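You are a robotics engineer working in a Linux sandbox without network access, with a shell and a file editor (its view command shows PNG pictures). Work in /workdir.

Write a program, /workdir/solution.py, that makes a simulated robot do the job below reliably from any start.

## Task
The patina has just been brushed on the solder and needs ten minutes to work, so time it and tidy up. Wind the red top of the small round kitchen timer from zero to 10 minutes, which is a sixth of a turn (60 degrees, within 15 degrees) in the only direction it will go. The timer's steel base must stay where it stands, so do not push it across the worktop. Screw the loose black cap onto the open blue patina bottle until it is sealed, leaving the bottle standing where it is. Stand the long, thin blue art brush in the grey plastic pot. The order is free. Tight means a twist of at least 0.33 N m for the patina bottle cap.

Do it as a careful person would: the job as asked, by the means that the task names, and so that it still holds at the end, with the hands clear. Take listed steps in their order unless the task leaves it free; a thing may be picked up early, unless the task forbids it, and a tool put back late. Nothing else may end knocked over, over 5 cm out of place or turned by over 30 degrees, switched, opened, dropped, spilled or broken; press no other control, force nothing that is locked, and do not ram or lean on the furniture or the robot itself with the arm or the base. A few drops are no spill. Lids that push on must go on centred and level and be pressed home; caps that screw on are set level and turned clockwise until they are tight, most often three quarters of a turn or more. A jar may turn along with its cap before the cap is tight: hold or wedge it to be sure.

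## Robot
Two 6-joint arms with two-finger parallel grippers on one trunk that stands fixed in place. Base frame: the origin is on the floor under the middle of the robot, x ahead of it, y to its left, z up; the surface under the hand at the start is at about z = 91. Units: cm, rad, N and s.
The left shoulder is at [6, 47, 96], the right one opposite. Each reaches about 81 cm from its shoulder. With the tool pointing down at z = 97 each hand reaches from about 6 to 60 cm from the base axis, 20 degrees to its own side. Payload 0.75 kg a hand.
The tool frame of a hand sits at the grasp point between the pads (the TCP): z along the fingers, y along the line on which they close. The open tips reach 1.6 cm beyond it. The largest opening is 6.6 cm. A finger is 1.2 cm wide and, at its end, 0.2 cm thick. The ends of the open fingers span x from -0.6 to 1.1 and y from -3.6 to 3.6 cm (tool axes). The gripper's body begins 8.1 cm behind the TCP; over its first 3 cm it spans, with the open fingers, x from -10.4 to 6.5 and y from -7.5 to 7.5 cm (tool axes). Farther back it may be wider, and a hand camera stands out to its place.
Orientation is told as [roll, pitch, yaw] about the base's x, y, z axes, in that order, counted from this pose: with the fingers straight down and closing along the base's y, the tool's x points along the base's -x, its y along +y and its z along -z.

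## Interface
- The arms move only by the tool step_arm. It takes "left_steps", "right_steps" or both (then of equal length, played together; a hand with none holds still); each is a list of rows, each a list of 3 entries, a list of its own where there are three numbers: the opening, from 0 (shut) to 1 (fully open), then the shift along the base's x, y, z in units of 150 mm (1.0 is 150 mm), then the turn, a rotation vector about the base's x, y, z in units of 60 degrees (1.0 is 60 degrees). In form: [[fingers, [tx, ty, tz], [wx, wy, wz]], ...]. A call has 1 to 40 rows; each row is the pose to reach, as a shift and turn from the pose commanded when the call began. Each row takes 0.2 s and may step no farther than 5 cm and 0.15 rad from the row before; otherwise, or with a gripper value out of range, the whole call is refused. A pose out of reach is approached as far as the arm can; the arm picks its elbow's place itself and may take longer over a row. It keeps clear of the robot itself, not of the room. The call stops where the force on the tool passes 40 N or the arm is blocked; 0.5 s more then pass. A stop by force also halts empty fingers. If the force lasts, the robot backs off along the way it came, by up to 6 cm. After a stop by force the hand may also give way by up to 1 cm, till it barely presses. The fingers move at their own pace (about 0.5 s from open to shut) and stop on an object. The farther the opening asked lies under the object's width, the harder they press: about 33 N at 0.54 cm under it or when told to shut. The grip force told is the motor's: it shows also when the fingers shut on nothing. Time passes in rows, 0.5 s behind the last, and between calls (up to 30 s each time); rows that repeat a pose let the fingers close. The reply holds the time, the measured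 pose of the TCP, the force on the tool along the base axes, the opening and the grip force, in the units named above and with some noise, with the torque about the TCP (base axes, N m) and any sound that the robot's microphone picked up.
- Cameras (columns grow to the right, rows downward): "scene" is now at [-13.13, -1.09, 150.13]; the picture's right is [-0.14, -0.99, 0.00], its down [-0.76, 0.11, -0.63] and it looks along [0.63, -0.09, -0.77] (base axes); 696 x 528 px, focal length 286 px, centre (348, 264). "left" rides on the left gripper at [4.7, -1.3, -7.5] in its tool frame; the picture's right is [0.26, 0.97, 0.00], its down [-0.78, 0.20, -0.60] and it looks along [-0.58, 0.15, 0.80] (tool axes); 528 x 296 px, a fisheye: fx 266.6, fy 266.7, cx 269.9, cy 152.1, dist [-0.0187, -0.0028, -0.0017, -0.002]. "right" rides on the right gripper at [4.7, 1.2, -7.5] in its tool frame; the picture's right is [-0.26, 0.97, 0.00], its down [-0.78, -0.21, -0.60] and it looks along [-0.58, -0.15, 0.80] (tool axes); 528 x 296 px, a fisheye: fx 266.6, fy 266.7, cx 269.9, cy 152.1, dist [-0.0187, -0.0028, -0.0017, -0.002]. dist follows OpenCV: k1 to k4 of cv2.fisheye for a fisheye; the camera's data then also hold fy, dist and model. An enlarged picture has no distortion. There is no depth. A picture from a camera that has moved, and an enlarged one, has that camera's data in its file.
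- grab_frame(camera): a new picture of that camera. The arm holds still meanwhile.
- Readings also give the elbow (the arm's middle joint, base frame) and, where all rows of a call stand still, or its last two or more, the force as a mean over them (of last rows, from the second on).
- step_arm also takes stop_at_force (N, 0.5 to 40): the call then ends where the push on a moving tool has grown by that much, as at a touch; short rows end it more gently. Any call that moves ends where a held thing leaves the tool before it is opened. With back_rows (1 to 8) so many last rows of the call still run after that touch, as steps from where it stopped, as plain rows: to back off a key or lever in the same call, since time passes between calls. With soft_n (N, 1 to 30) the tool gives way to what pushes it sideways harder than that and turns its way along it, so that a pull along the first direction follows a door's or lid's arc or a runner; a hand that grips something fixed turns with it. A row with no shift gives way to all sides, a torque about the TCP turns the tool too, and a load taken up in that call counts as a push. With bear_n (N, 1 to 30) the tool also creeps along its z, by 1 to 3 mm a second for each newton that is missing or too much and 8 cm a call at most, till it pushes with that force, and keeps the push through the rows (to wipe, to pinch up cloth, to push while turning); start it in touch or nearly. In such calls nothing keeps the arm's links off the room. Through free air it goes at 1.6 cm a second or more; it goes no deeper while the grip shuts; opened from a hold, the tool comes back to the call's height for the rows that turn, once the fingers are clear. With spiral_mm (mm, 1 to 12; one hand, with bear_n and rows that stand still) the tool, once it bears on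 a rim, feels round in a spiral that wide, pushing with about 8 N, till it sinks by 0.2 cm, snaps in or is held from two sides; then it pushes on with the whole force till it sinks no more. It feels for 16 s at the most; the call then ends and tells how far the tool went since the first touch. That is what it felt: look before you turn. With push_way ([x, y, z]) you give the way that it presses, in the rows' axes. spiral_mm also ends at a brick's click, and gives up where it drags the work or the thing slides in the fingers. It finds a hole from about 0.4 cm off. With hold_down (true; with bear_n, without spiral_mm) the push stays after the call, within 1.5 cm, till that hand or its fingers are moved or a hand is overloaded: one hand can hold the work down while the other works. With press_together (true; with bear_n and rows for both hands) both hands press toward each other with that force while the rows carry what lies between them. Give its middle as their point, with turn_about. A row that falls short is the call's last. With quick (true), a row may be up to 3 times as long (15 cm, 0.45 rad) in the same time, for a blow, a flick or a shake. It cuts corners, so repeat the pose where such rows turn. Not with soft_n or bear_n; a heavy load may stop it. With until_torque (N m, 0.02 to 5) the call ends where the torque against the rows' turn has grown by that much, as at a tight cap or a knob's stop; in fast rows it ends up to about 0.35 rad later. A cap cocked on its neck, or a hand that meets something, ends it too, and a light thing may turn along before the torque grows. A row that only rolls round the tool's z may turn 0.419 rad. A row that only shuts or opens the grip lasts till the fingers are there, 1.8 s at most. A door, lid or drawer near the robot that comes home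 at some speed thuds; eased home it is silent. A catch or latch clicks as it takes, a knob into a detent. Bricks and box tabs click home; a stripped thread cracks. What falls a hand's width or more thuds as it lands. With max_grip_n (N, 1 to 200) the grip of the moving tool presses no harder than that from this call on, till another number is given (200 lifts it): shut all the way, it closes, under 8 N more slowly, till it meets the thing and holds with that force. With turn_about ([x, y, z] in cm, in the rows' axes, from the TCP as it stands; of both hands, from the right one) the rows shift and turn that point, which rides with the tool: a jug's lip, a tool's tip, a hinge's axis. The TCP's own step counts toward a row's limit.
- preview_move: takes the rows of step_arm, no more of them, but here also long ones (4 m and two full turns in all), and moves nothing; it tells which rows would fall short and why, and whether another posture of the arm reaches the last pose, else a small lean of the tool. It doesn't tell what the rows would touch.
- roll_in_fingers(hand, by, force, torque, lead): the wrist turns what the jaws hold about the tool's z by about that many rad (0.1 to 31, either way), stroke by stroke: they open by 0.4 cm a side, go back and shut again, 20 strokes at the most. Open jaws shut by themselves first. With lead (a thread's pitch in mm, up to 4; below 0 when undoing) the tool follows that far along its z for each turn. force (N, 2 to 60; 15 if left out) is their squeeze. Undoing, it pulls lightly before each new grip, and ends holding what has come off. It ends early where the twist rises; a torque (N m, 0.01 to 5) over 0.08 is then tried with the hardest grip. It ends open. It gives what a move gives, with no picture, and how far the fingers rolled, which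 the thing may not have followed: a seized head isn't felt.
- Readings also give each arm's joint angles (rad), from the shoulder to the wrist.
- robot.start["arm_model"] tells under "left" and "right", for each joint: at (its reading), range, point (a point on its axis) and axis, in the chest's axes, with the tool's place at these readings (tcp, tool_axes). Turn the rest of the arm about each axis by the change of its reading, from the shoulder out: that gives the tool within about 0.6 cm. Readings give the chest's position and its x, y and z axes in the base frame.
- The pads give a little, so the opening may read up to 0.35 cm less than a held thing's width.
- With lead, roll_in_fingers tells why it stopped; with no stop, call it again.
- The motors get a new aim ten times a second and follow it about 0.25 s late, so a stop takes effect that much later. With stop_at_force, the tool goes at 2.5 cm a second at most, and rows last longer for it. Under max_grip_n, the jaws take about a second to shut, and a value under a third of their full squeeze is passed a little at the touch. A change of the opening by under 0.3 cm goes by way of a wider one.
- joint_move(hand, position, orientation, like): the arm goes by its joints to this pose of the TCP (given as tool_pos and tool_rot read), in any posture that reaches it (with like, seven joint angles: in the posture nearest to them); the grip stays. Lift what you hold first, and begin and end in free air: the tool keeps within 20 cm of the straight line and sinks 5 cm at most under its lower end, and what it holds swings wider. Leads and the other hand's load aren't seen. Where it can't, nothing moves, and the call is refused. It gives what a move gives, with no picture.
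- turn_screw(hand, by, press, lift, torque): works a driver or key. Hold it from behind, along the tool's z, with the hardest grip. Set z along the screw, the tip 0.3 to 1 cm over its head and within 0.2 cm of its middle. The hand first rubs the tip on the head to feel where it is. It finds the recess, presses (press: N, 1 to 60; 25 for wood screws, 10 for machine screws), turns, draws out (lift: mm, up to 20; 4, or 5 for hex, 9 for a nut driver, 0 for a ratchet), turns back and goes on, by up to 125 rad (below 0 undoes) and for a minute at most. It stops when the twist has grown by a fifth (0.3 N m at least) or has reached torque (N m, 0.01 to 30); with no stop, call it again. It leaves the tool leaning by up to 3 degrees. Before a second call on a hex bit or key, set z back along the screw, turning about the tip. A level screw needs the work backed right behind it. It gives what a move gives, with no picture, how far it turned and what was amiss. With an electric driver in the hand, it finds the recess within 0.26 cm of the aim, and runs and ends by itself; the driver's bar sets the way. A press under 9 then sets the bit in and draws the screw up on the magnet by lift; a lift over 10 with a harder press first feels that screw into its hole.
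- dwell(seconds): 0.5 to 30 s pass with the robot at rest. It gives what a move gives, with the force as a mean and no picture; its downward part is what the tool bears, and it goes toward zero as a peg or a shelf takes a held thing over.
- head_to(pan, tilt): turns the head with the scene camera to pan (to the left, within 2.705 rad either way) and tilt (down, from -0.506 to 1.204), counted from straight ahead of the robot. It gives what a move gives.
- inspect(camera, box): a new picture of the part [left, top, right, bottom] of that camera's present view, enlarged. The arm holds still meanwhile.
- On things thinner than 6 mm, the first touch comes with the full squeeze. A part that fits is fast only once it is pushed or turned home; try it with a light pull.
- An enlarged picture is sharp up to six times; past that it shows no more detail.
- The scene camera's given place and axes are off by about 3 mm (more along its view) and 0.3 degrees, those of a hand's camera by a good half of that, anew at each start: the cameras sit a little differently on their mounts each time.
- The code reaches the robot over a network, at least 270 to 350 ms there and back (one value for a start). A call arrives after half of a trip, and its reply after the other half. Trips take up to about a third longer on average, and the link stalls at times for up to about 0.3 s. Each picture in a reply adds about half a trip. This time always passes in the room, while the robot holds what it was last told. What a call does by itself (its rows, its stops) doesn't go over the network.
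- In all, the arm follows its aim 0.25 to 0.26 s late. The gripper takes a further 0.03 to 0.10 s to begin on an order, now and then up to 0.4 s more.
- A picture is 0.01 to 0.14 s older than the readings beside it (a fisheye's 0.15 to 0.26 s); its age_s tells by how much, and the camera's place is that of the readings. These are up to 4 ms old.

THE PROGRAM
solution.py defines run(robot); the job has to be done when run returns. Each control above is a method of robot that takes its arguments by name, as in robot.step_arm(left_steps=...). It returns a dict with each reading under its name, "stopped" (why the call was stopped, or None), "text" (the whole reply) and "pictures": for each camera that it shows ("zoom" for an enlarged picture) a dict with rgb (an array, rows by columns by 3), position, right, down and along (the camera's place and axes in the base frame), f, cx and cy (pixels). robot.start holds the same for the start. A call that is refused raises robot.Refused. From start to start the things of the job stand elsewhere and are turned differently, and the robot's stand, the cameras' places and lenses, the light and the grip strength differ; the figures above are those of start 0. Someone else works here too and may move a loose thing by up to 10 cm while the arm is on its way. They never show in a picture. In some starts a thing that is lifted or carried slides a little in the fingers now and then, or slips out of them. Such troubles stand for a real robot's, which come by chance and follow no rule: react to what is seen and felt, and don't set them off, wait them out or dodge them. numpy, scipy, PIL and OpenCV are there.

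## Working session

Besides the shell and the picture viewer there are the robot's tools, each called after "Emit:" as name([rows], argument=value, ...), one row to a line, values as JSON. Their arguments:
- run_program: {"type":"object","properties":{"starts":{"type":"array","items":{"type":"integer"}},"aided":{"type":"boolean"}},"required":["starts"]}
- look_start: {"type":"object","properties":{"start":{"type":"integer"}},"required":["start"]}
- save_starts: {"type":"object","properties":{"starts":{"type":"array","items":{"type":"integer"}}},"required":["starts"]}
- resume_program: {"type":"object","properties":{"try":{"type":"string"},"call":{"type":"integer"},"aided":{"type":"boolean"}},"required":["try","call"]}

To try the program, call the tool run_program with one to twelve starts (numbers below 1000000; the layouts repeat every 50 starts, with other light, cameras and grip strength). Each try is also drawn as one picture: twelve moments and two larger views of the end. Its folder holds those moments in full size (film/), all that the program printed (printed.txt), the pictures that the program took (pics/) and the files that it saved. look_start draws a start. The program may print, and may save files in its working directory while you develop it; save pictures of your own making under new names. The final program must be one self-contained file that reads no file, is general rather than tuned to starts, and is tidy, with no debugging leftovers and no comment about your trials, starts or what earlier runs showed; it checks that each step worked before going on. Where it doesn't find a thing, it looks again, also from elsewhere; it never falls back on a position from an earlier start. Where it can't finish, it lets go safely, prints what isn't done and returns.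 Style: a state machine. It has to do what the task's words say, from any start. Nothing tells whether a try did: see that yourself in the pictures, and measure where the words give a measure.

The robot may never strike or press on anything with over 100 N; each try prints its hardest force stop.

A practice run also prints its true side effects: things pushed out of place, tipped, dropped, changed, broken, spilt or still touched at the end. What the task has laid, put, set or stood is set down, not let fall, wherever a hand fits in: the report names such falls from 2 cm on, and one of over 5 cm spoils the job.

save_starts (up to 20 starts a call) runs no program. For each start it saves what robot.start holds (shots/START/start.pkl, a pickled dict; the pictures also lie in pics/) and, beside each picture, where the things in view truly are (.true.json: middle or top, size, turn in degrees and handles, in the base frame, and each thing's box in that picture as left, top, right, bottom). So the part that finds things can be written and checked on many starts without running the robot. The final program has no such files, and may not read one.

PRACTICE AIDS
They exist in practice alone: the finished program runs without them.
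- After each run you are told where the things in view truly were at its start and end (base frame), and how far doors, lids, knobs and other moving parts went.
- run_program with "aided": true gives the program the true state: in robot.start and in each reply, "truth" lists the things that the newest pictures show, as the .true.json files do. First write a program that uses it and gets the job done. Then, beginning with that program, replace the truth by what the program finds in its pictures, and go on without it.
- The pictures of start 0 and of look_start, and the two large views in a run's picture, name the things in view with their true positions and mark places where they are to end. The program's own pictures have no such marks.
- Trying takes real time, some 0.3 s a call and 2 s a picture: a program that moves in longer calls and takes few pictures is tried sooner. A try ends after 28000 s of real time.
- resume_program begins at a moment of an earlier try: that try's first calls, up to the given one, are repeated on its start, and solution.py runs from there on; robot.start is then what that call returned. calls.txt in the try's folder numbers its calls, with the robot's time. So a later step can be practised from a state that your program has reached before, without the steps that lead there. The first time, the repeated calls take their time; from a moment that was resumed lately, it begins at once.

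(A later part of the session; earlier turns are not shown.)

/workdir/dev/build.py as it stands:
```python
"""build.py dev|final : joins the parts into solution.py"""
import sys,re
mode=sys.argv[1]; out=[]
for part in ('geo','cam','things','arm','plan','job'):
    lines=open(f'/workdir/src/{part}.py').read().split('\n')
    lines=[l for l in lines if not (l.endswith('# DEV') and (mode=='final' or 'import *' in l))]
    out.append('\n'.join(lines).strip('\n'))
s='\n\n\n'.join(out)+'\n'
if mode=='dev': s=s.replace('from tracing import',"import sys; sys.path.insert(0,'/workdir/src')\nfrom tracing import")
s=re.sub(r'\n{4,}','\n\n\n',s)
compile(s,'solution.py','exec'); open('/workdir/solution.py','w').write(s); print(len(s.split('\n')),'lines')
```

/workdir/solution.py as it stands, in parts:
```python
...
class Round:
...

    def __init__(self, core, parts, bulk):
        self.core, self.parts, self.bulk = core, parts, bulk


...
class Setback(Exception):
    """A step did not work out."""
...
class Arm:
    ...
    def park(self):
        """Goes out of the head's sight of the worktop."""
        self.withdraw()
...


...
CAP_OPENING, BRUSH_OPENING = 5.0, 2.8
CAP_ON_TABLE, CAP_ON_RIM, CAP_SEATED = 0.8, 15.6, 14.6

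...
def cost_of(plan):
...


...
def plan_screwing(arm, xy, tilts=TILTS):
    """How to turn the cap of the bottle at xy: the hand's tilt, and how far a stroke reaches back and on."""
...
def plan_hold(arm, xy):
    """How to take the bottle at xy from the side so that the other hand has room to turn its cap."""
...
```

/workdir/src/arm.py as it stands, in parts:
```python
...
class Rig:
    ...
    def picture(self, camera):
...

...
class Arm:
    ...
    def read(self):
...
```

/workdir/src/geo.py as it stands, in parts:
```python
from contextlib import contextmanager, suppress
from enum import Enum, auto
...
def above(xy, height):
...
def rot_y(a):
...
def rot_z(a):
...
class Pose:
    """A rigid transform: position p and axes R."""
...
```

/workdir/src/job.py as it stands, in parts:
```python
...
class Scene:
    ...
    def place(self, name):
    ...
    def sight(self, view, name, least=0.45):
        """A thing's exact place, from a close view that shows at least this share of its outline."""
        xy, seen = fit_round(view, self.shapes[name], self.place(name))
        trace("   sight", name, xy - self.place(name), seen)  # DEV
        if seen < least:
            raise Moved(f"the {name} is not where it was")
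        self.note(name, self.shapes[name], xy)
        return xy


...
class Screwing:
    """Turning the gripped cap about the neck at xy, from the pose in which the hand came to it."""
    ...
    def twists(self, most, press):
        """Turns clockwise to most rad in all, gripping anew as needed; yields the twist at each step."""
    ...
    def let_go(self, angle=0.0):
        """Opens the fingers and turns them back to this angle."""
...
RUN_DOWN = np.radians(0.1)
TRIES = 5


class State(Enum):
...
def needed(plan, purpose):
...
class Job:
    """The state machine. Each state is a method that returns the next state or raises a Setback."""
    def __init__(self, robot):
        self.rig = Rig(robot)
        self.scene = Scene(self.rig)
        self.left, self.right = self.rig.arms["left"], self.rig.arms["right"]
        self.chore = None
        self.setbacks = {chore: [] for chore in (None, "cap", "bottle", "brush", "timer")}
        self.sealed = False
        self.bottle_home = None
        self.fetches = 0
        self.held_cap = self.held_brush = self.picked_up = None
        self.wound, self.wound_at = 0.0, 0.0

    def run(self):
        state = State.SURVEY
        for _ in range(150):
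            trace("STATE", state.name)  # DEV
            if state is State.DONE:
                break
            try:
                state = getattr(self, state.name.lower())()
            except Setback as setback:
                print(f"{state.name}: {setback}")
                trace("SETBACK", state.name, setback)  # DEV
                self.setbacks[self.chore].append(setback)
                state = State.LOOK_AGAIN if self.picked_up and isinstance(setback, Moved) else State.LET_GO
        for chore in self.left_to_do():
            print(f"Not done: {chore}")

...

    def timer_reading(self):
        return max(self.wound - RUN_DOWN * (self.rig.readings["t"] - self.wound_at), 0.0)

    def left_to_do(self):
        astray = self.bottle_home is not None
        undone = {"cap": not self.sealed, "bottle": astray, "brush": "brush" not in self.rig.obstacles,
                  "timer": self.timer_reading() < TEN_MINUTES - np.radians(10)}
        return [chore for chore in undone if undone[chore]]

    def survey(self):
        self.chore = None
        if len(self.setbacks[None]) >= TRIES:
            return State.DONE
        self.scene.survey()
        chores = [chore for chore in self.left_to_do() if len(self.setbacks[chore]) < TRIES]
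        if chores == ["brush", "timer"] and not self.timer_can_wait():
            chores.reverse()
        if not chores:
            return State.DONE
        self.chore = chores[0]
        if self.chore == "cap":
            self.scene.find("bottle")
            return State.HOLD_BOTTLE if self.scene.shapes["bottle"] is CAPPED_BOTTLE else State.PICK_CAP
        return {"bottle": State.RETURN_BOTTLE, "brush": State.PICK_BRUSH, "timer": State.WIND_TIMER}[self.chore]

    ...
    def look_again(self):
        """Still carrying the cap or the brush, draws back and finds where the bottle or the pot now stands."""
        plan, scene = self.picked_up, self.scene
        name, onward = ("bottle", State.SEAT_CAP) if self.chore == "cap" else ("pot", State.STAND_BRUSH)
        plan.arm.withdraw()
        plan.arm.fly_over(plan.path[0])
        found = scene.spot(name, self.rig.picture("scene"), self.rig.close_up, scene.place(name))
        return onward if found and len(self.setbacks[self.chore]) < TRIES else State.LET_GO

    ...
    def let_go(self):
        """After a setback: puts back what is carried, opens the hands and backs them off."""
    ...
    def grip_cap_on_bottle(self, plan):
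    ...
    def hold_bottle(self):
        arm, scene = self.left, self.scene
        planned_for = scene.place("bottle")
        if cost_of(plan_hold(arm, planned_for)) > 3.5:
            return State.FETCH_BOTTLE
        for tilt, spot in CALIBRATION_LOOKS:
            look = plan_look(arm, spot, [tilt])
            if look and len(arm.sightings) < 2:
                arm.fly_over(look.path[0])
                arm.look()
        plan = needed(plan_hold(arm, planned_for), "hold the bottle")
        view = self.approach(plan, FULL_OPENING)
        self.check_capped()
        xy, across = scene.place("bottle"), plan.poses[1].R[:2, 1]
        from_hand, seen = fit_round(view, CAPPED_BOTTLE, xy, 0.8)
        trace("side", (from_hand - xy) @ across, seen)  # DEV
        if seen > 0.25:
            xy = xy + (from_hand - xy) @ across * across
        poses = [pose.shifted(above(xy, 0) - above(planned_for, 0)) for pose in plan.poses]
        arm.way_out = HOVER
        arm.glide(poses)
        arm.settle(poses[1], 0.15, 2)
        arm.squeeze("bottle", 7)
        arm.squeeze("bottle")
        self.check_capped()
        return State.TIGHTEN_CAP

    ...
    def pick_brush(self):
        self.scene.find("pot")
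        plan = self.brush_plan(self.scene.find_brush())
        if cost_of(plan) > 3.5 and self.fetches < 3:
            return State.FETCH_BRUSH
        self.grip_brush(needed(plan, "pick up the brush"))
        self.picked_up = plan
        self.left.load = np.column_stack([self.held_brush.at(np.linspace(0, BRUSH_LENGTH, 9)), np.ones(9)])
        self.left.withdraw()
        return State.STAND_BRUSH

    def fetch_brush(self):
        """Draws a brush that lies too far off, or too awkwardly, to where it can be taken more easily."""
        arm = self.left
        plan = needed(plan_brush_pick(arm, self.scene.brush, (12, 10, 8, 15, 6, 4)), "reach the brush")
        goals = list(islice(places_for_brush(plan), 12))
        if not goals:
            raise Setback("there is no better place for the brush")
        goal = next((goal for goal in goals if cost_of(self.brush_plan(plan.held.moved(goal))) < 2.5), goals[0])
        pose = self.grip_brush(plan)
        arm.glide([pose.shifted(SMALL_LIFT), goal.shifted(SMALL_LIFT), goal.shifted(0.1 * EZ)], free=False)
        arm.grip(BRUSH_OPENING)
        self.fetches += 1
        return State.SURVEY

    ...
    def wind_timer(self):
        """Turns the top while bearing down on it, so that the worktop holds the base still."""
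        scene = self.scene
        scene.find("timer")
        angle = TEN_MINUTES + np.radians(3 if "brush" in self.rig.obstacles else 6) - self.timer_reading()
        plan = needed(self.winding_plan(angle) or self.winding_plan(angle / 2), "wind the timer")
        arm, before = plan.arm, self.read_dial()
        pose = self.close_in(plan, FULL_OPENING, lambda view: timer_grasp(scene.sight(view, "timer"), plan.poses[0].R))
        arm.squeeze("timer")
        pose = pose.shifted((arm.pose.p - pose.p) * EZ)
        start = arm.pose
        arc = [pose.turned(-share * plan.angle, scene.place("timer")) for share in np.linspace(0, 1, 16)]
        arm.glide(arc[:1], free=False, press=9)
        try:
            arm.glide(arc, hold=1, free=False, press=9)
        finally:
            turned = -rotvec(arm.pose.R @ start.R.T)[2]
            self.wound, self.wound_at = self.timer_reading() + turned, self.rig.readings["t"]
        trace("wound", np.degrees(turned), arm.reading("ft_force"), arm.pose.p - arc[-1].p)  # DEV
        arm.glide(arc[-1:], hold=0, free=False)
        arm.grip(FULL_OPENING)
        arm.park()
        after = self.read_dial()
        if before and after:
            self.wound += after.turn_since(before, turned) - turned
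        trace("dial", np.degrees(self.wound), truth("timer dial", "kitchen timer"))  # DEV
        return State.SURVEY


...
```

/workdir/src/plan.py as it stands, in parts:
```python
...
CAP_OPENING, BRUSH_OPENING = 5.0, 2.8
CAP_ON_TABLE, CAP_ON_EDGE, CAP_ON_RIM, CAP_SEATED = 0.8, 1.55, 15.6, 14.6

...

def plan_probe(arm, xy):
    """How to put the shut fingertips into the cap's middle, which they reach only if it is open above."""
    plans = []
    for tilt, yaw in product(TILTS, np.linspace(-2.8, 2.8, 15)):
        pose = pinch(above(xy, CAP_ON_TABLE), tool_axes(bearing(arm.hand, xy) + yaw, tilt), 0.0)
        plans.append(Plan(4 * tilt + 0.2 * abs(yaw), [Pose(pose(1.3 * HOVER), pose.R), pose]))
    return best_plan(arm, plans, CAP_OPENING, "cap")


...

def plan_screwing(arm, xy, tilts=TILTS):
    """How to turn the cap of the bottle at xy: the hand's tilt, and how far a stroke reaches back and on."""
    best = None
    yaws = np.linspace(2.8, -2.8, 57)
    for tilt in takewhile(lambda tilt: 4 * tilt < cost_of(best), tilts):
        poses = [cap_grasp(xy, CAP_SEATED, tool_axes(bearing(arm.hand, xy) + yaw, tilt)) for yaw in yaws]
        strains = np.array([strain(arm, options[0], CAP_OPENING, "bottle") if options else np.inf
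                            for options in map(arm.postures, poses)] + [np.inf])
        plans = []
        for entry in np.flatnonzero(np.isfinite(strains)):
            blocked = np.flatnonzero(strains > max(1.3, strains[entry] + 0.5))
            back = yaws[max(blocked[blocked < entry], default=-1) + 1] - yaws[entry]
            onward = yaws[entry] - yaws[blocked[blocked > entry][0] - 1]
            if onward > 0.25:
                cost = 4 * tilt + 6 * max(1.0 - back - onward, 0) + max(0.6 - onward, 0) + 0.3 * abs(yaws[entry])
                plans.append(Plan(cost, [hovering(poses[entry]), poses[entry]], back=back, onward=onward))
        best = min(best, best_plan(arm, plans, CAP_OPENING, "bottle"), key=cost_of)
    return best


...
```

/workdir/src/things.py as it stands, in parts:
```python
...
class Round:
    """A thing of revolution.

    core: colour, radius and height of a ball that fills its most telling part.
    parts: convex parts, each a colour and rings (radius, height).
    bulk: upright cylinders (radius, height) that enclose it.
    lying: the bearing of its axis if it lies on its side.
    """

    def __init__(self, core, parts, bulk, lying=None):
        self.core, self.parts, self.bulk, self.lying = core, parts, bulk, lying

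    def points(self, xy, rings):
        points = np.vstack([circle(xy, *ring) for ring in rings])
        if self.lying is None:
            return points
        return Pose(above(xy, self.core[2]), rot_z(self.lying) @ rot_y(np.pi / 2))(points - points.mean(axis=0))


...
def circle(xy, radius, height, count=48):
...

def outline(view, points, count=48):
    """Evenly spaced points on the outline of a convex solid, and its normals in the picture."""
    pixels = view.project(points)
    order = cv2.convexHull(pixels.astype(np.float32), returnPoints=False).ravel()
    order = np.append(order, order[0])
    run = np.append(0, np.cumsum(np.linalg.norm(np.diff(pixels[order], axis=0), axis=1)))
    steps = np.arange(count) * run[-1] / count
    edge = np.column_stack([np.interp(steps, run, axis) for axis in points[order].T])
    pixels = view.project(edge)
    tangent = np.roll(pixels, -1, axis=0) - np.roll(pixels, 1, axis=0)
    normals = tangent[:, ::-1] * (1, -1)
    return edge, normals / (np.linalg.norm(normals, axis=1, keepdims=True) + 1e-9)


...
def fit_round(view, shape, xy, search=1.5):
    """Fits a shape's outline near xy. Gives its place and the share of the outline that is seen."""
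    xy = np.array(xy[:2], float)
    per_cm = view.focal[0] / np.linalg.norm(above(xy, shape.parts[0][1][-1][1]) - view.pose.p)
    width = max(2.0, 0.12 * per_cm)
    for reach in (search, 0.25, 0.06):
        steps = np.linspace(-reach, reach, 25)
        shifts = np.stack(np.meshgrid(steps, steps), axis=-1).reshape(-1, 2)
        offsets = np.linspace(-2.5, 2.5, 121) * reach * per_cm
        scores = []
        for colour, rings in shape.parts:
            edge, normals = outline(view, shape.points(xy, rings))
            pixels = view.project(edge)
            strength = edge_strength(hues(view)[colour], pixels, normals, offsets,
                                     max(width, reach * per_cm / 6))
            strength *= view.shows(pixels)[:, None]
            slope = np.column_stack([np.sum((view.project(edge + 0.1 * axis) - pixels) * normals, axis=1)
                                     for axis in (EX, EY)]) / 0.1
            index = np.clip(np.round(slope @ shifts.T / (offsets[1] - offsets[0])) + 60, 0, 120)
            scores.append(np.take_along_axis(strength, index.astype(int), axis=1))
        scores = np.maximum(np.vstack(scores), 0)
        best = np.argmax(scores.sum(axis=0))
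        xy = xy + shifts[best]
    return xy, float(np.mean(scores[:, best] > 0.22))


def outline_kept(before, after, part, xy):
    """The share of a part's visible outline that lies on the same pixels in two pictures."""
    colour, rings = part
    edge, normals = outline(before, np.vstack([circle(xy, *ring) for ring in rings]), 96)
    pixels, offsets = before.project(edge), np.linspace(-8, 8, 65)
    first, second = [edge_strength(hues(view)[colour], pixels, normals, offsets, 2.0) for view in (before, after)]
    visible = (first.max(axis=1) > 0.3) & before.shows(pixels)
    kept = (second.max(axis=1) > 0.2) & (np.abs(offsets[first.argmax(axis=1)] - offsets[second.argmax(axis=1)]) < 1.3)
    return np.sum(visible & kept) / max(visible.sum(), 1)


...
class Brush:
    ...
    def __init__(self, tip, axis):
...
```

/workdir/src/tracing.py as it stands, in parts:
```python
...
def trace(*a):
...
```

```bash
cd /workdir && cp -r src /tmp/src_ctx4 && python3 - <<'E'
import re
def sub(f,a,b):
    s=open(f).read(); assert s.count(a)==1,(f,a,s.count(a)); open(f,'w').write(s.replace(a,b))
t='src/things.py'
sub(t,'''    lying: the bearing of its axis if it lies on its side.
''','')
sub(t,'''    def __init__(self, core, parts, bulk, lying=None):
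        self.core, self.parts, self.bulk, self.lying = core, parts, bulk, lying

    def points(self, xy, rings):
        points = np.vstack([circle(xy, *ring) for ring in rings])
        if self.lying is None:
            return points
        return Pose(above(xy, self.core[2]), rot_z(self.lying) @ rot_y(np.pi / 2))(points - points.mean(axis=0))
''','''    def __init__(self, core, parts, bulk):
        self.core, self.parts, self.bulk = core, parts, bulk
''')
s=open(t).read(); s=re.sub(r'CAPS_ON_SIDE = .*\n','',s); open(t,'w').write(s)
sub(t,'''def outline(view, points, count=48):
    """Evenly spaced points on the outline of a convex solid, and its normals in the picture."""
''','''def outline(view, xy, rings, count=48):
    """Evenly spaced points on the outline of a convex part, and its normals in the picture."""
    points = np.vstack([circle(xy, *ring) for ring in rings])
''')
sub(t,'outline(view, shape.points(xy, rings))','outline(view, xy, rings)')
sub(t,'outline(before, np.vstack([circle(xy, *ring) for ring in rings]), 96)','outline(before, xy, rings, 96)')
p='src/plan.py'
sub(p,'CAP_ON_TABLE, CAP_ON_EDGE, CAP_ON_RIM, CAP_SEATED = 0.8, 1.55, 15.6, 14.6','CAP_ON_TABLE, CAP_ON_RIM, CAP_SEATED = 0.8, 15.6, 14.6')
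s=open(p).read(); a=s.index('def plan_probe'); b=s.index('def plan_screwing'); open(p,'w').write(s[:a]+s[b:])
j='src/job.py'
sub(j,'''        xy, seen = fit_round(view, self.shapes[name], self.place(name))
        trace("   sight"''','''        fits = [fit_round(view, self.shapes[name], self.place(name), search) for search in (1.5, 0.5)]
        xy, seen = max(fits, key=lambda fit: fit[1])
        trace("   sight"''')
sub(j,'TEN_MINUTES - np.radians(10)}','TEN_MINUTES - np.radians(6)}')
sub(j,'in self.rig.obstacles else 6)','in self.rig.obstacles else 8)')
E
grep -n "def put_back" -A 32 src/job.py; cat src/cam.py; grep -n "outline(" dev/*.py | head
```

```text
308:    def put_back(self, pick):
309-        """Lowers what is carried onto the free bit of worktop that is nearest to where it came from."""
310-        arm, plans = pick.arm, []
311-        for distance, angle in product((0, 3, 6, 10), np.arange(8) * np.pi / 4):
312-            poses = [pose.shifted(distance * heading(angle) + 0.1 * EZ) for pose in pick.poses]
313-            load = np.column_stack([poses[1](arm.load[:, :3]), arm.load[:, 3]])
314-            if all(post_gap(load, xy, *bulk[0]) > -0.5 for xy, bulk in self.rig.obstacles.values()):
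315-                plans.append(Plan(distance * (2 - self.rig.worktop.bare(load)), poses))
316-        plan = needed(best_plan(arm, plans, arm.width + 2.0), "put it back")
317-        arm.withdraw()
318-        arm.fly_over(plan.path[0])
319-        arm.ease_to(plan.path[0])
320-        arm.look()
321-        arm.way_out = HOVER
322-        arm.glide(plan.poses, free=False)
323-
324-    def let_go(self):
325-        """After a setback: puts back what is carried, opens the hands and backs them off."""
326-        pick, self.picked_up = self.picked_up, None
327-        if pick and pick.arm.width > 0.35:
328-            with suppress(Setback):
329-                self.put_back(pick)
330-        for arm in (self.right, self.left):
331-            with suppress(Setback):
332-                arm.load = arm.load[:0]
333-                if arm.opening == 0:
334-                    arm.grip(min(arm.width + 2.0, FULL_OPENING))
335-                arm.park()
336-        return State.SURVEY
337-
338-    # ------------------------------------------------------------ taking hold
339-
340-    def approach(self, plan, opening=None):
from geo import *  # DEV

# ---------------------------------------------------------------- cameras


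class View:
    """A picture with the model of its camera (pinhole or fisheye)."""

    def __init__(self, picture):
        self.rgb = np.ascontiguousarray(picture["rgb"], dtype=np.uint8)
        axes = np.column_stack([picture["right"], picture["down"], picture["along"]])
        self.pose = self.told = Pose(picture["position"], turn(rotvec(axes)))
        self.focal = np.array([picture["f"], picture.get("fy", picture["f"])], float)
        self.centre = np.array([picture["cx"], picture["cy"]], float) - 0.5
        self.dist = picture["dist"] if picture.get("model") == "fisheye" else None
        self.size = np.array(self.rgb.shape[1::-1])
        self.hues = None

    def bend(self, theta):
        return theta * (1 + sum(k * theta ** (2 * i + 2) for i, k in enumerate(self.dist)))

    def project(self, points):
        local = (np.asarray(points, float) - self.pose.p) @ self.pose.R
        if self.dist is None:
            return local[..., :2] / np.maximum(local[..., 2:], 1e-3) * self.focal + self.centre
        radius = np.linalg.norm(local[..., :2], axis=-1, keepdims=True) + 1e-9
        theta = np.minimum(np.arctan2(radius, local[..., 2:]), 1.45)
        return local[..., :2] / radius * self.bend(theta) * self.focal + self.centre

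    def rays(self, pixels):
        """Unit directions, in the base frame, through the pixels."""
        flat = (np.asarray(pixels, float) - self.centre) / self.focal
        if self.dist is not None:
            radius = np.linalg.norm(flat, axis=-1, keepdims=True) + 1e-9
            table = np.linspace(0, 1.4, 1400)
            flat = flat / radius * np.tan(np.interp(radius, self.bend(table), table))
        local = np.concatenate([flat, np.ones_like(flat[..., :1])], axis=-1)
        return local / np.linalg.norm(local, axis=-1, keepdims=True) @ self.pose.R.T

    def on_plane(self, pixels, height=0.0):
        """Where the pixels' rays meet the level that lies this high over the worktop."""
        rays = self.rays(pixels)
        return self.pose.p + rays * (TABLE_Z + height - self.pose.p[2]) / np.minimum(rays[..., 2:], -1e-3)

    def shows(self, pixels, border=2):
        return np.all((pixels >= border) & (pixels < self.size - 1 - border), axis=-1)


def sample(image, pixels):
    pixels = np.asarray(pixels, np.float32)
    return cv2.remap(image, pixels[..., 0], pixels[..., 1], cv2.INTER_LINEAR,
                     borderMode=cv2.BORDER_REPLICATE)


def is_brown(rgb):
    r, g, b = np.moveaxis(rgb.astype(np.float32), -1, 0)
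    return (r > 1.35 * b) & (g > 0.58 * r) & (g < r) & (g > 1.15 * b) & (r > 50)


def speckle(gray):
    """The grain of a picture, free of its lighting."""
    gray = np.log(gray + 20.0)
    return cv2.GaussianBlur(gray, (0, 0), 0.9) - cv2.GaussianBlur(gray, (0, 0), 4.0)


class WorktopMap:
    """The worktop's speckle as the head sees it, from which a hand camera gets its true pose."""

    CELL = 0.1
    LOW = np.array([10.0, -65.0])
    SHAPE = (850, 1350)
    HALF_PATCH = 11

    def __init__(self):
        self.grain = np.zeros(self.SHAPE, np.float32)
        self.granite = np.zeros(self.SHAPE, np.float32)

    def points(self, cells):
        xy = self.LOW + np.asarray(cells, float) * self.CELL
        return np.concatenate([xy, np.full_like(xy[..., :1], TABLE_Z)], axis=-1)

    def flatten(self, view, low, high):
        """The view's grain laid out on the map's cells from low to high, and where it is valid."""
        cells = np.stack(np.mgrid[low[0]:high[0], low[1]:high[1]], axis=-1)
        pixels = view.project(self.points(cells))
        gray = cv2.cvtColor(view.rgb, cv2.COLOR_RGB2GRAY).astype(np.float32)
        flat = sample(cv2.GaussianBlur(gray, (0, 0), 0.6), pixels)
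        return speckle(flat), view.shows(pixels) & (cv2.blur(flat, (9, 9)) > 30)

    def add(self, view):
        grain, valid = self.flatten(view, (0, 0), self.SHAPE)
        valid = cv2.erode(valid.astype(np.uint8), np.ones((7, 7), np.uint8)) > 0
        self.grain[valid] = grain[valid]
        pixels = np.round(view.project(self.points(np.argwhere(valid)))).astype(int)
        self.granite[valid] = is_brown(cv2.blur(view.rgb, (9, 9)))[pixels[:, 1], pixels[:, 0]]

    def bare(self, points):
        """The share of the points under which the head saw the bare worktop."""
        cells = (np.asarray(points)[None, :, :2] - self.LOW) / self.CELL
        return float(np.mean(sample(self.granite, cells[..., ::-1])))

    def matches(self, view, search):
        """Pairs of a ray in the camera's own frame and the worktop point seen along it."""
        half, pad = self.HALF_PATCH, self.HALF_PATCH + search
        height = view.pose.p[2] - TABLE_Z
        span = min(14.0 + 1.0 * height, 42.0)
        middle = (view.pose.p[:2] - self.LOW) / self.CELL
        low = np.maximum(middle - span / self.CELL, search).astype(int)
        high = np.minimum(middle + span / self.CELL, np.array(self.SHAPE) - search - 1).astype(int)
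        if np.any(high - low < 4 * half):
            return np.zeros((0, 3)), np.zeros((0, 3))
        grain, valid = self.flatten(view, low, high)
        valid = cv2.erode(valid.astype(np.uint8), np.ones((2 * half + 1,) * 2, np.uint8), borderValue=0)
        stride = max(6, int(np.sqrt(valid.sum() / 350)))
        seen, true = [], []
        for i, j in np.argwhere(valid[::stride, ::stride]) * stride:
            row, column = low + (i, j)
            score = cv2.matchTemplate(self.grain[row - pad:row + pad + 1, column - pad:column + pad + 1],
                                      grain[i - half:i + half + 1, j - half:j + half + 1],
                                      cv2.TM_CCOEFF_NORMED)
            a, b = np.unravel_index(np.argmax(score), score.shape)
            if score[a, b] > 0.55 and 0 < a < 2 * search and 0 < b < 2 * search:
                seen.append((row, column))
                true.append((row + a - search + peak_offset(*score[a - 1:a + 2, b]),
                             column + b - search + peak_offset(*score[a, b - 1:b + 2])))
        if not seen:
            return np.zeros((0, 3)), np.zeros((0, 3))
        rays = view.pose.inv()(self.points(seen))
        return rays / np.linalg.norm(rays, axis=1, keepdims=True), self.points(true)

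    def locate(self, view):
        """Corrects the view's pose; tells whether enough of the worktop was recognised."""
        guess = view.pose
        height = guess.p[2] - TABLE_Z
        for search, tolerance in ((int(25 + 1.6 * height), 0.25), (6, 0.1)):
            rays, points = self.matches(view, search)
            agree = None
            if len(rays) >= 14:
                agree = cv2.findHomography(rays[:, :2] / rays[:, 2:], points[:, :2], cv2.RANSAC,
                                           tolerance, maxIters=5000)[1]
            if agree is None or agree.sum() < 14:
                view.pose = guess
                return False
            keep = agree.ravel() > 0
            view.pose, scatter = fit_camera(view.pose, rays[keep], points[keep])
            self.info = (len(rays), int(keep.sum()), round(scatter, 4))  # DEV
        shift, angle = guess.gap(view.pose)
        if scatter > 0.004 or shift > 4.0 or angle > 0.25:
            view.pose = guess
            return False
        return True


def peak_offset(before, peak, after):
    return 0.5 * (after - before) / np.maximum(2 * peak - before - after, 1e-6)


def fit_camera(guess, rays, points):
    def posed(x):
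        return Pose(guess.p + x[:3], turn(x[3:]) @ guess.R)

    def misfit(x):
        local = posed(x).inv()(points)
        return (local / np.linalg.norm(local, axis=1, keepdims=True) - rays).ravel()

    fit = least_squares(misfit, np.zeros(6), loss="soft_l1", f_scale=0.001, x_scale=[1, 1, 1, .05, .05, .05])
    return posed(fit.x), float(np.sqrt(np.mean(fit.fun ** 2) * 3))

dev/t_cal.py:36:                    e,nr=outline(v,np.vstack([circle(xy,*r) for r in mk(x)]),96)
dev/t_cal.py:42:    for v,xy in (F[0],F[-2]): ims.append(draw(v,[outline(v,np.vstack([circle(xy,*r) for r in rings]))[0] for c,rings in sh.parts],2 if n!='pot' else 1.3,crop=20))
```

```bash
cd /workdir && grep -l "STATE FETCH_BOTTLE" runs/*/trace.txt | while read f; do echo $f $(grep -m1 " survey" $f | grep -o "bottle:\[[^]]*\]") $(grep "plan shift the bottle" $f | head -1 | cut -c1-120); done; ls runs | sed 's/_.*//' | uniq -c | tr '\n' ' '; ls dev
```

```text
runs/020_start0/trace.txt bottle:[50.49 -23.16] 74 96 plan shift the bottle right 1.20 [0.5 0.27 1.07 0.02 1.49 0.05] tilt 0.30 {cost:1.20}
runs/025_start34/trace.txt bottle:[31.41 -38.02] 80 109 plan shift the bottle right 0.00 [0.35 -0.28 1.68 -0.04 1.73 -0.02] tilt 0.00 {cost:0.00}
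runs/026_start12/trace.txt bottle:[28 -30.34] 121 154 plan shift the bottle right 0.00 [0.3 0.03 1.35 0.01 1.74 0.03] tilt 0.00 {cost:0.00}
runs/026_start26/trace.txt bottle:[46.03 -35.39] 62 82 plan shift the bottle right 0.00 [0.29 0.21 1.12 0.02 1.78 0.01] tilt 0.00 {cost:0.00}
runs/026_start3/trace.txt bottle:[31.01 -25.91] 105 138 plan shift the bottle right 0.00 [0.53 0.3 0.98 0.03 1.88 -0.02] tilt 0.00 {cost:0.00}
runs/027_start12/trace.txt bottle:[28.01 -30.34] 71 94 plan shift the bottle right 0.00 [0.66 -0.27 1.67 0.01 1.72 0.04] tilt 0.00 {cost:0.00}
runs/027_start30/trace.txt bottle:[43.75 -24.32] 112 170 plan shift the bottle right 0.00 [0.53 0.33 0.94 0.02 1.87 0.05] tilt 0.00 {cost:0.00}
runs/027_start34/trace.txt bottle:[31.41 -38.02] 61 87 plan shift the bottle right 0.00 [0.35 -0.28 1.68 -0.04 1.73 -0.02] tilt 0.00 {cost:0.00}
runs/028_start4/trace.txt bottle:[45.03 -22.73] 64 97 plan shift the bottle right 0.60 [0.54 0.25 1.07 0.01 1.7 0.02] tilt 0.15 {cost:0.60}
runs/028_start70/trace.txt bottle:[42.53 -27.12] 61 82 plan shift the bottle right 0.00 [0.53 0.24 1.08 -0.03 1.82 0.07] tilt 0.00 {cost:0.00}
runs/028_start84/trace.txt bottle:[32 -39.38] 63 89 plan shift the bottle right 0.00 [0.33 -0.28 1.7 -0.03 1.71 0.02] tilt 0.00 {cost:0.00}
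runs/028_start85/trace.txt bottle:[44.79 -24.12] 501 794 plan shift the bottle right 0.60 [0.51 0.23 1.09 -0.01 1.68 0.01] tilt 0.15 {cost:0.60}
runs/029_start85/trace.txt bottle:[44.79 -24.12] 65 101 plan shift the bottle right 0.16 [0.53 0.39 0.83 -0.01 1.92 0.01] tilt 0.00 {cost:0.16}
      1 002       1 004       2 005       1 006       8 007       1 008       2 009       1 010       1 011       1 012       1 013       1 014       3 015       3 016       2 017       1 018       1 019       4 020       1 021       1 022       1 023       1 024       5 025       6 026      10 027      10 028      10 029 __pycache__
build.py
common.py
exp1.py
exp10.py
exp2.py
exp3.py
exp4.py
exp5.py
exp6.py
exp7.py
exp8.py
exp9.py
fake.py
layouts.py
mont.py
occ.npy
t.py
t_brush.py
t_cal.py
t_cap.py
t_cap2.py
t_fetch.py
t_fetch2.py
t_lift.py
t_loc.py
t_pot.py
t_prof.py
t_roll.py
tab.py
tr.sh
util.py
```

```bash
cd /workdir && python3 - <<'E'
def sub(f,a,b):
    s=open(f).read(); assert s.count(a)==1,(f,a,s.count(a)); open(f,'w').write(s.replace(a,b))
j='src/job.py'
sub('src/geo.py','from contextlib','from contextlib')
sub(j,'TEN_MINUTES - np.radians(6)}','TEN_MINUTES - np.radians(9)}')
sub(j,'TRIES = 5\n','''TRIES = {"survey": 24, "cap": 5, "bottle": 3, "brush": 8, "timer": 5,
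         "look again": 4, "fetch bottle": 3, "fetch brush": 3}
FAULTS = (Setback, ArithmeticError, LookupError, ValueError, cv2.error)
''')
sub(j,'''        self.setbacks = {chore: [] for chore in (None, "cap", "bottle", "brush", "timer")}
''','''        self.tries_left = dict(TRIES)
''')
sub(j,'        self.fetches = 0\n','')
sub(j,'        self.fetches += 1\n','')
sub(j,'self.fetches < 3','self.may_try("fetch brush")')
sub(j,'''        for _ in range(150):
            trace("STATE", state.name)  # DEV
            if state is State.DONE:
                break
''','''        while state is not State.DONE:
            trace("STATE", state.name)  # DEV
''')
sub(j,'''            except Setback as setback:
                print(f"{state.name}: {setback}")
                trace("SETBACK", state.name, setback)  # DEV
                self.setbacks[self.chore].append(setback)
                state = State.LOOK_AGAIN if self.picked_up and isinstance(setback, Moved) else State.LET_GO
''','''            except FAULTS as fault:
                print(f"{state.name}: {fault}")
                trace("SETBACK", state.name, repr(fault))  # DEV
                carry_on = self.picked_up and isinstance(fault, Moved) and self.may_try("look again")
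                state = State.LOOK_AGAIN if carry_on else State.LET_GO
''')
sub(j,'''    def timer_reading(self):''','''    def may_try(self, what):
        self.tries_left[what] -= 1
        return self.tries_left[what] >= 0

    def timer_reading(self):''')
sub(j,'''        self.chore = None
        if len(self.setbacks[None]) >= TRIES:
            return State.DONE
''','''        if not self.may_try("survey"):
            return State.DONE
''')
sub(j,'if len(self.setbacks[chore]) < TRIES]','if self.tries_left[chore] > 0]')
sub(j,'''        self.chore = chores[0]
''','''        self.chore = chores[0]
        self.tries_left[self.chore] -= 1
''')
sub(j,'return onward if found and len(self.setbacks[self.chore]) < TRIES else State.LET_GO','return onward if found else State.LET_GO')
s=open(j).read().replace('suppress(Setback)','suppress(*FAULTS)'); open(j,'w').write(s)
sub(j,'if cost_of(plan_hold(arm, planned_for)) > 3.5:','if cost_of(plan_hold(arm, planned_for)) > 3.5 and self.may_try("fetch bottle"):')
E
python3 dev/build.py dev && cp solution.py /tmp/dev_ok.py && cat >> solution.py <<'E'

def hold_bottle(self):
    plan = needed(plan_screwing(self.right, self.scene.place("bottle")), "turn the cap")
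    screwing = Screwing(plan, self.grip_cap_on_bottle(plan), self.scene.place("bottle"))
    try:
        for most, press in ((3.4, 15), (3.7, 22), (4.0, 29), (4.3, 36), (4.6, 43), (4.9,50)):
            trace("PRESS", press)
            for twist in screwing.twists(most, press):
                if twist > 0.55: raise Setback("tight")
    except Setback as e:
        trace("ENDED", e)
    screwing.let_go()
    self.right.park()
    return State.DONE
Job.hold_bottle = hold_bottle
E
```

```text
1837 lines
```

Emit:
run_program(starts=[34,26,4], aided=true)

```text
start 34: the program ran to its end; ended at 184 s after 111 calls; force stops 1, the hardest at 40 N; side effects: none; picture: runs/030_start34/film.png
truly, at the start (base frame, cm): timer dial middle [56.7, -9.9, 95.8], turned to 0.0 degrees (shut 0.0, open 355.0); patina bottle middle [31.5, -38.6, 98.4], turned 54.0 degrees; patina brush middle [68.0, 23.5, 91.5], turned -2.0 degrees; brush pot top [38.1, 21.5, 91.4], turned 51.0 degrees; kitchen timer middle [56.7, -9.9, 92.7], turned -26.0 degrees; brush pot middle [38.1, 21.5, 96.0], turned 51.0 degrees; patina bottle cap middle [42.0, -40.0, 91.8], turned -90.0 degrees; grinder switch middle [55.9, 59.4, 95.7], turned to -7.0 degrees (shut -7.0, open 7.0); blue glass with a burr middle [63.6, 66.5, 100.1], turned -80.0 degrees; top tool unit drawer middle [51.2, 48.0, 78.5], slid to 0.0 (shut 0.0, open 47.5)
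truly, at the end (base frame, cm): timer dial middle [56.7, -9.9, 95.8], turned to 0.0 degrees (shut 0.0, open 355.0); patina bottle middle [32.3, -37.9, 98.4], turned 9.0 degrees; patina brush middle [68.0, 23.5, 91.5], turned -2.0 degrees; brush pot top [38.1, 21.5, 91.4], turned 51.0 degrees; kitchen timer middle [56.7, -9.9, 92.7], turned -26.0 degrees; patina bottle cap middle [32.3, -37.9, 105.4], turned -42.0 degrees; grinder switch middle [55.9, 59.4, 95.7], turned to -7.0 degrees (shut -7.0, open 7.0); brush pot middle [38.1, 21.5, 96.0], turned 51.0 degrees
truly, parts that move: timer dial turns from 0 (shut) to 355 (open) degrees: 0 at the start, 0 to 0 on the way, 0 at the end; grinder switch turns from -7 (shut) to 7 (open) degrees: -7 at the start, -7 to -7 on the way, -7 at the end; top tool unit drawer slides from 0 (shut) to 475 (open) mm: 0 at the start, 0 to 0 on the way, 0 at the end; towel unit drawer slides from 0 (shut) to 475 (open) mm: 0 at the start, 0 to 0 on the way, 0 at the end; supply unit drawer slides from 0 (shut) to 475 (open) mm: 0 at the start, 0 to 0 on the way, 0 at the end
Not done: cap
Not done: brush
Not done: timer

start 26: the program ran to its end; ended at 172 s after 110 calls; force stops 1, the hardest at 40 N; side effects: none; picture: runs/030_start26/film.png
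truly, at the start (base frame, cm): timer dial middle [39.1, -16.5, 95.8], turned to 0.0 degrees (shut 0.0, open 355.0); patina bottle middle [45.5, -34.8, 98.4], turned 163.0 degrees; patina brush middle [63.0, 28.5, 91.5], turned -2.0 degrees; brush pot top [36.7, 17.9, 91.4], turned 72.0 degrees; kitchen timer middle [39.1, -16.5, 92.7], turned -80.0 degrees; patina bottle cap middle [37.0, -35.0, 91.8], turned -90.0 degrees; grinder switch middle [50.9, 64.4, 95.7], turned to -7.0 degrees (shut -7.0, open 7.0); brush pot middle [36.7, 17.9, 96.0], turned 72.0 degrees; blue glass with a burr middle [58.5, 71.5, 100.1], turned -80.0 degrees; top tool unit drawer middle [46.2, 53.0, 78.5], slid to 0.0 (shut 0.0, open 47.5); towel unit drawer middle [46.4, -37.0, 78.8], slid to 0.0 (shut 0.0, open 47.5); light box middle [64.5, 44.0, 92.1], turned 0.0 degrees; stained paper towel middle [63.5, -35.5, 91.1], its own corners [[49.3, -24.5, 91.0], [49.9, -47.2, 91.1], [77.7, -46.5, 91.2], [77.1, -23.8, 91.1]], 100% lying open
truly, at the end (base frame, cm): timer dial middle [39.1, -16.5, 95.8], turned to 0.0 degrees (shut 0.0, open 355.0); patina bottle middle [45.2, -35.4, 98.4], turned 108.0 degrees; patina brush middle [63.0, 28.5, 91.5], turned -2.0 degrees; brush pot top [36.7, 17.9, 91.4], turned 72.0 degrees; kitchen timer middle [39.1, -16.5, 92.7], turned -80.0 degrees; patina bottle cap middle [45.2, -35.4, 105.4], turned -159.0 degrees; grinder switch middle [50.9, 64.4, 95.7], turned to -7.0 degrees (shut -7.0, open 7.0); blue glass with a burr middle [58.5, 71.5, 100.1], turned -80.0 degrees
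truly, parts that move: timer dial turns from 0 (shut) to 355 (open) degrees: 0 at the start, 0 to 0 on the way, 0 at the end; grinder switch turns from -7 (shut) to 7 (open) degrees: -7 at the start, -7 to -7 on the way, -7 at the end; top tool unit drawer slides from 0 (shut) to 475 (open) mm: 0 at the start, 0 to 0 on the way, 0 at the end; towel unit drawer slides from 0 (shut) to 475 (open) mm: 0 at the start, 0 to 0 on the way, 0 at the end; supply unit drawer slides from 0 (shut) to 475 (open) mm: 0 at the start, 0 to 0 on the way, 0 at the end
Not done: cap
Not done: brush
Not done: timer

start 4: the program ran to its end; ended at 206 s after 122 calls; force stops 1, the hardest at 40 N; side effects: none; picture: runs/030_start4/film.png
truly, at the start (base frame, cm): timer dial middle [28.9, 12.6, 95.8], turned to 0.0 degrees (shut 0.0, open 355.0); patina bottle middle [44.6, -23.1, 98.4], turned 127.0 degrees; patina brush middle [62.9, 40.1, 91.5], turned 177.0 degrees; brush pot top [38.4, 29.0, 91.4], turned 83.0 degrees; kitchen timer middle [28.9, 12.6, 92.7], turned 158.0 degrees; brush pot middle [38.4, 29.0, 96.0], turned 83.0 degrees; patina bottle cap middle [37.0, -25.0, 91.8], turned -90.0 degrees; heart suncatcher middle [54.3, 17.0, 91.2], turned -82.0 degrees; leaf suncatcher middle [56.9, 28.5, 91.2], turned -96.0 degrees; supply unit drawer middle [46.4, 13.0, 78.8], slid to 0.0 (shut 0.0, open 47.5)
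truly, at the end (base frame, cm): timer dial middle [28.9, 12.6, 95.8], turned to 0.0 degrees (shut 0.0, open 355.0); patina bottle middle [44.7, -23.3, 98.4], turned 66.0 degrees; patina brush middle [62.9, 40.1, 91.5], turned 177.0 degrees; brush pot top [38.4, 29.0, 91.4], turned 83.0 degrees; kitchen timer middle [28.9, 12.6, 92.7], turned 158.0 degrees; brush pot middle [38.4, 29.0, 96.0], turned 83.0 degrees; patina bottle cap middle [44.7, -23.3, 105.4], turned -172.0 degrees; grinder switch middle [50.9, 74.4, 95.7], turned to -7.0 degrees (shut -7.0, open 7.0)
truly, parts that move: timer dial turns from 0 (shut) to 355 (open) degrees: 0 at the start, 0 to 0 on the way, 0 at the end; supply unit drawer slides from 0 (shut) to 475 (open) mm: 0 at the start, 0 to 0 on the way, 0 at the end; towel unit drawer slides from 0 (shut) to 475 (open) mm: 0 at the start, 0 to 0 on the way, 0 at the end; grinder switch turns from -7 (shut) to 7 (open) degrees: -7 at the start, -7 to -7 on the way, -7 at the end
Not done: cap
Not done: brush
Not done: timer
```

```bash
cd /workdir && for s in 34 4; do sed -n '/PRESS 15/,/ENDED/p' runs/030_start$s/trace.txt | awk '/glide/{sub(/.* F /,"");F=$0;next} {print $0, "F", F}' | sed 's/\[[^]]*\] (rel/(rel/' | tail -n 22 | cut -c1-170; done
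```

```text
77 117 screw 1.00 1.00 twist 0.09 0.09 (rel 115 [0 0 14.5] b [32.4 -37.8 98.4 34 0]) F [7.8 1.4 19.9]
78 119 screw 1.25 1.25 twist 0.04 0.04 (rel 130 [0 0 14.5] b [32.4 -37.8 98.4 34 0]) F [5.2 1.3 16.5]
79 121 screw 1.50 1.50 twist 0.07 0.07 (rel 143 [0 0.1 14.5] b [32.4 -37.8 98.4 33 0]) F [5.4 2 18.7]
80 123 screw 1.75 1.75 twist 0.02 0.02 (rel 156 [0 0.1 14.5] b [32.4 -37.8 98.4 32 0]) F [7.2 0.9 19]
81 125 screw 2.00 2.00 twist 0.07 0.07 (rel 171 [0 0.1 14.5] b [32.4 -37.8 98.4 32 0]) F [6.5 3.4 18]
82 127 screw 2.25 2.25 twist 0.07 0.06 (rel 185 [0 0.1 14.4] b [32.4 -37.8 98.4 32 0]) F [5.5 2.3 21.5]
83 129 screw 2.50 2.50 twist 0.05 0.04 (rel 198 [0.1 0.1 14.4] b [32.4 -37.8 98.4 31 0]) F [7 4.3 23.1]
84 131 screw 2.75 2.75 twist 0.03 0.03 (rel 213 [0.1 0 14.4] b [32.4 -37.7 98.4 31 1]) F [6.8 1.2 19.8]
85 132 screw 2.80 2.80 twist 0.01 0.01 (rel 216 [0.1 0 14.4] b [32.4 -37.7 98.4 31 0]) F [5.2 3.4 19.9]
89 140 squeeze cap 2.97 32.90 F [-1 0.8 -1.9]
90 142 screw 2.35 3.05 twist 0.05 0.06 (rel 228 [0 0 14.4] b [32.4 -37.8 98.4 29 0]) F [2.9 2.1 15.9]
91 144 screw 2.60 3.30 twist 0.14 0.14 (rel 242 [0 0 14.4] b [32.4 -37.8 98.4 29 0]) F [6.5 1.1 21.7]
92 146 screw 2.70 3.40 twist 0.11 0.11 (rel 246 [0 0 14.4] b [32.4 -37.8 98.4 27 0]) F [6.7 1.6 21.8]
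92 146 PRESS 22 F [6.7 1.6 21.8]
93 147 screw 2.80 3.50 twist 0.18 0.18 (rel 247 [0 0 14.4] b [32.5 -37.8 98.4 23 0]) F [10.6 4.3 29.4]
97 155 squeeze cap 2.95 33.00 F [-2.9 0.7 -4.6]
98 157 screw 2.70 3.70 twist 0.23 0.24 (rel 248 [0 0 14.4] b [32.3 -37.9 98.4 14 0]) F [3.9 0.9 26.4]
98 157 PRESS 29 F [3.9 0.9 26.4]
99 158 screw 2.80 3.80 twist 0.24 0.25 (rel 249 [0 0 14.4] b [32.3 -37.9 98.4 9 0]) F [4.4 -0.2 34.9]
103 166 squeeze cap 2.95 33.00 F [-2.2 -0.2 -1.7]
104 168   ! step_arm (stopped in row 3 (right hand): the force on the tool passed its limit at 40 N (the readings are from after the stop); the commanded pose is now the 
104 168 ENDED stopped in row 3 (right hand): the force on the tool passed its limit at 40 N (the readings are from after the stop); the commanded pose is now the measured
84 130 screw 1.75 1.75 twist 0.06 0.07 (rel 171 [0 0 14.5] b [44.7 -23.2 98.4 120 0]) F [-0.5 -1.3 12.5]
85 132 screw 2.00 2.00 twist 0.07 0.05 (rel 185 [0 0 14.4] b [44.7 -23.2 98.4 120 0]) F [13 7.6 22.5]
86 134 screw 2.25 2.25 twist 0.05 0.09 (rel 198 [0.1 0.1 14.4] b [44.7 -23.2 98.4 119 1]) F [-16 -11.4 0.3]
87 136 screw 2.40 2.40 twist 0.03 0.06 (rel 207 [0.1 0 14.4] b [44.7 -23.1 98.4 119 1]) F [-12.6 -6.9 2.4]
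92 146 squeeze cap 2.90 33.00 F [10.7 7.3 7]
93 148 screw 1.55 2.65 twist 0.08 0.14 (rel 220 [0 0 14.4] b [44.7 -23.1 98.4 118 0]) F [-8.4 -5.1 3.9]
94 149 screw 1.80 2.90 twist 0.04 0.10 (rel 233 [0 0 14.4] b [44.7 -23.1 98.4 117 0]) F [-10.6 -7.3 1.9]
95 151 screw 2.05 3.15 twist 0.10 0.15 (rel 244 [0 0 14.4] b [44.7 -23.1 98.4 114 0]) F [-9.6 -5.1 4.7]
96 153 screw 2.30 3.40 twist 0.09 0.14 (rel 245 [0 0 14.4] b [44.9 -22.9 98.4 101 0]) F [-2.6 -1 10.1]
96 153 PRESS 22 F [-2.6 -1 10.1]
97 155 screw 2.40 3.50 twist 0.14 0.18 (rel 246 [0 0 14.4] b [44.9 -23 98.4 96 0]) F [-2.1 -1.6 17.9]
103 167 squeeze cap 2.90 32.80 F [10.3 7.7 5.2]
104 169 screw 2.30 3.70 twist 0.12 0.11 (rel 247 [0 0 14.4] b [44.8 -23.2 98.4 86 0]) F [-0.1 -1.1 19.2]
104 169 PRESS 29 F [-0.1 -1.1 19.2]
105 171 screw 2.40 3.80 twist 0.18 0.20 (rel 248 [0 0 14.4] b [44.7 -23.2 98.4 82 0]) F [-9.8 -7 17]
109 179 squeeze cap 2.97 32.50 F [12 8.9 7.6]
110 181 screw 2.30 4.00 twist 0.15 0.20 (rel 249 [0 0 14.4] b [44.7 -23.3 98.4 72 0]) F [-14.9 -9.7 11.9]
110 181 PRESS 36 F [-14.9 -9.7 11.9]
111 182 screw 2.40 4.10 twist 0.28 0.31 (rel 251 [0 0 14.4] b [44.7 -23.3 98.4 68 0]) F [-7.9 -5.8 27.3]
115 191 squeeze cap 2.91 33.40 F [9.8 6.1 4.9]
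116 193   ! step_arm (stopped in row 4 (right hand): the force on the tool passed its limit at 40 N (the readings are from after the stop); the commanded pose is now the 
116 193 ENDED stopped in row 4 (right hand): the force on the tool passed its limit at 40 N (the readings are from after the stop); the commanded pose is now the measured
```

```bash
cd /workdir && python3 dev/build.py dev
```

```text
1837 lines
```

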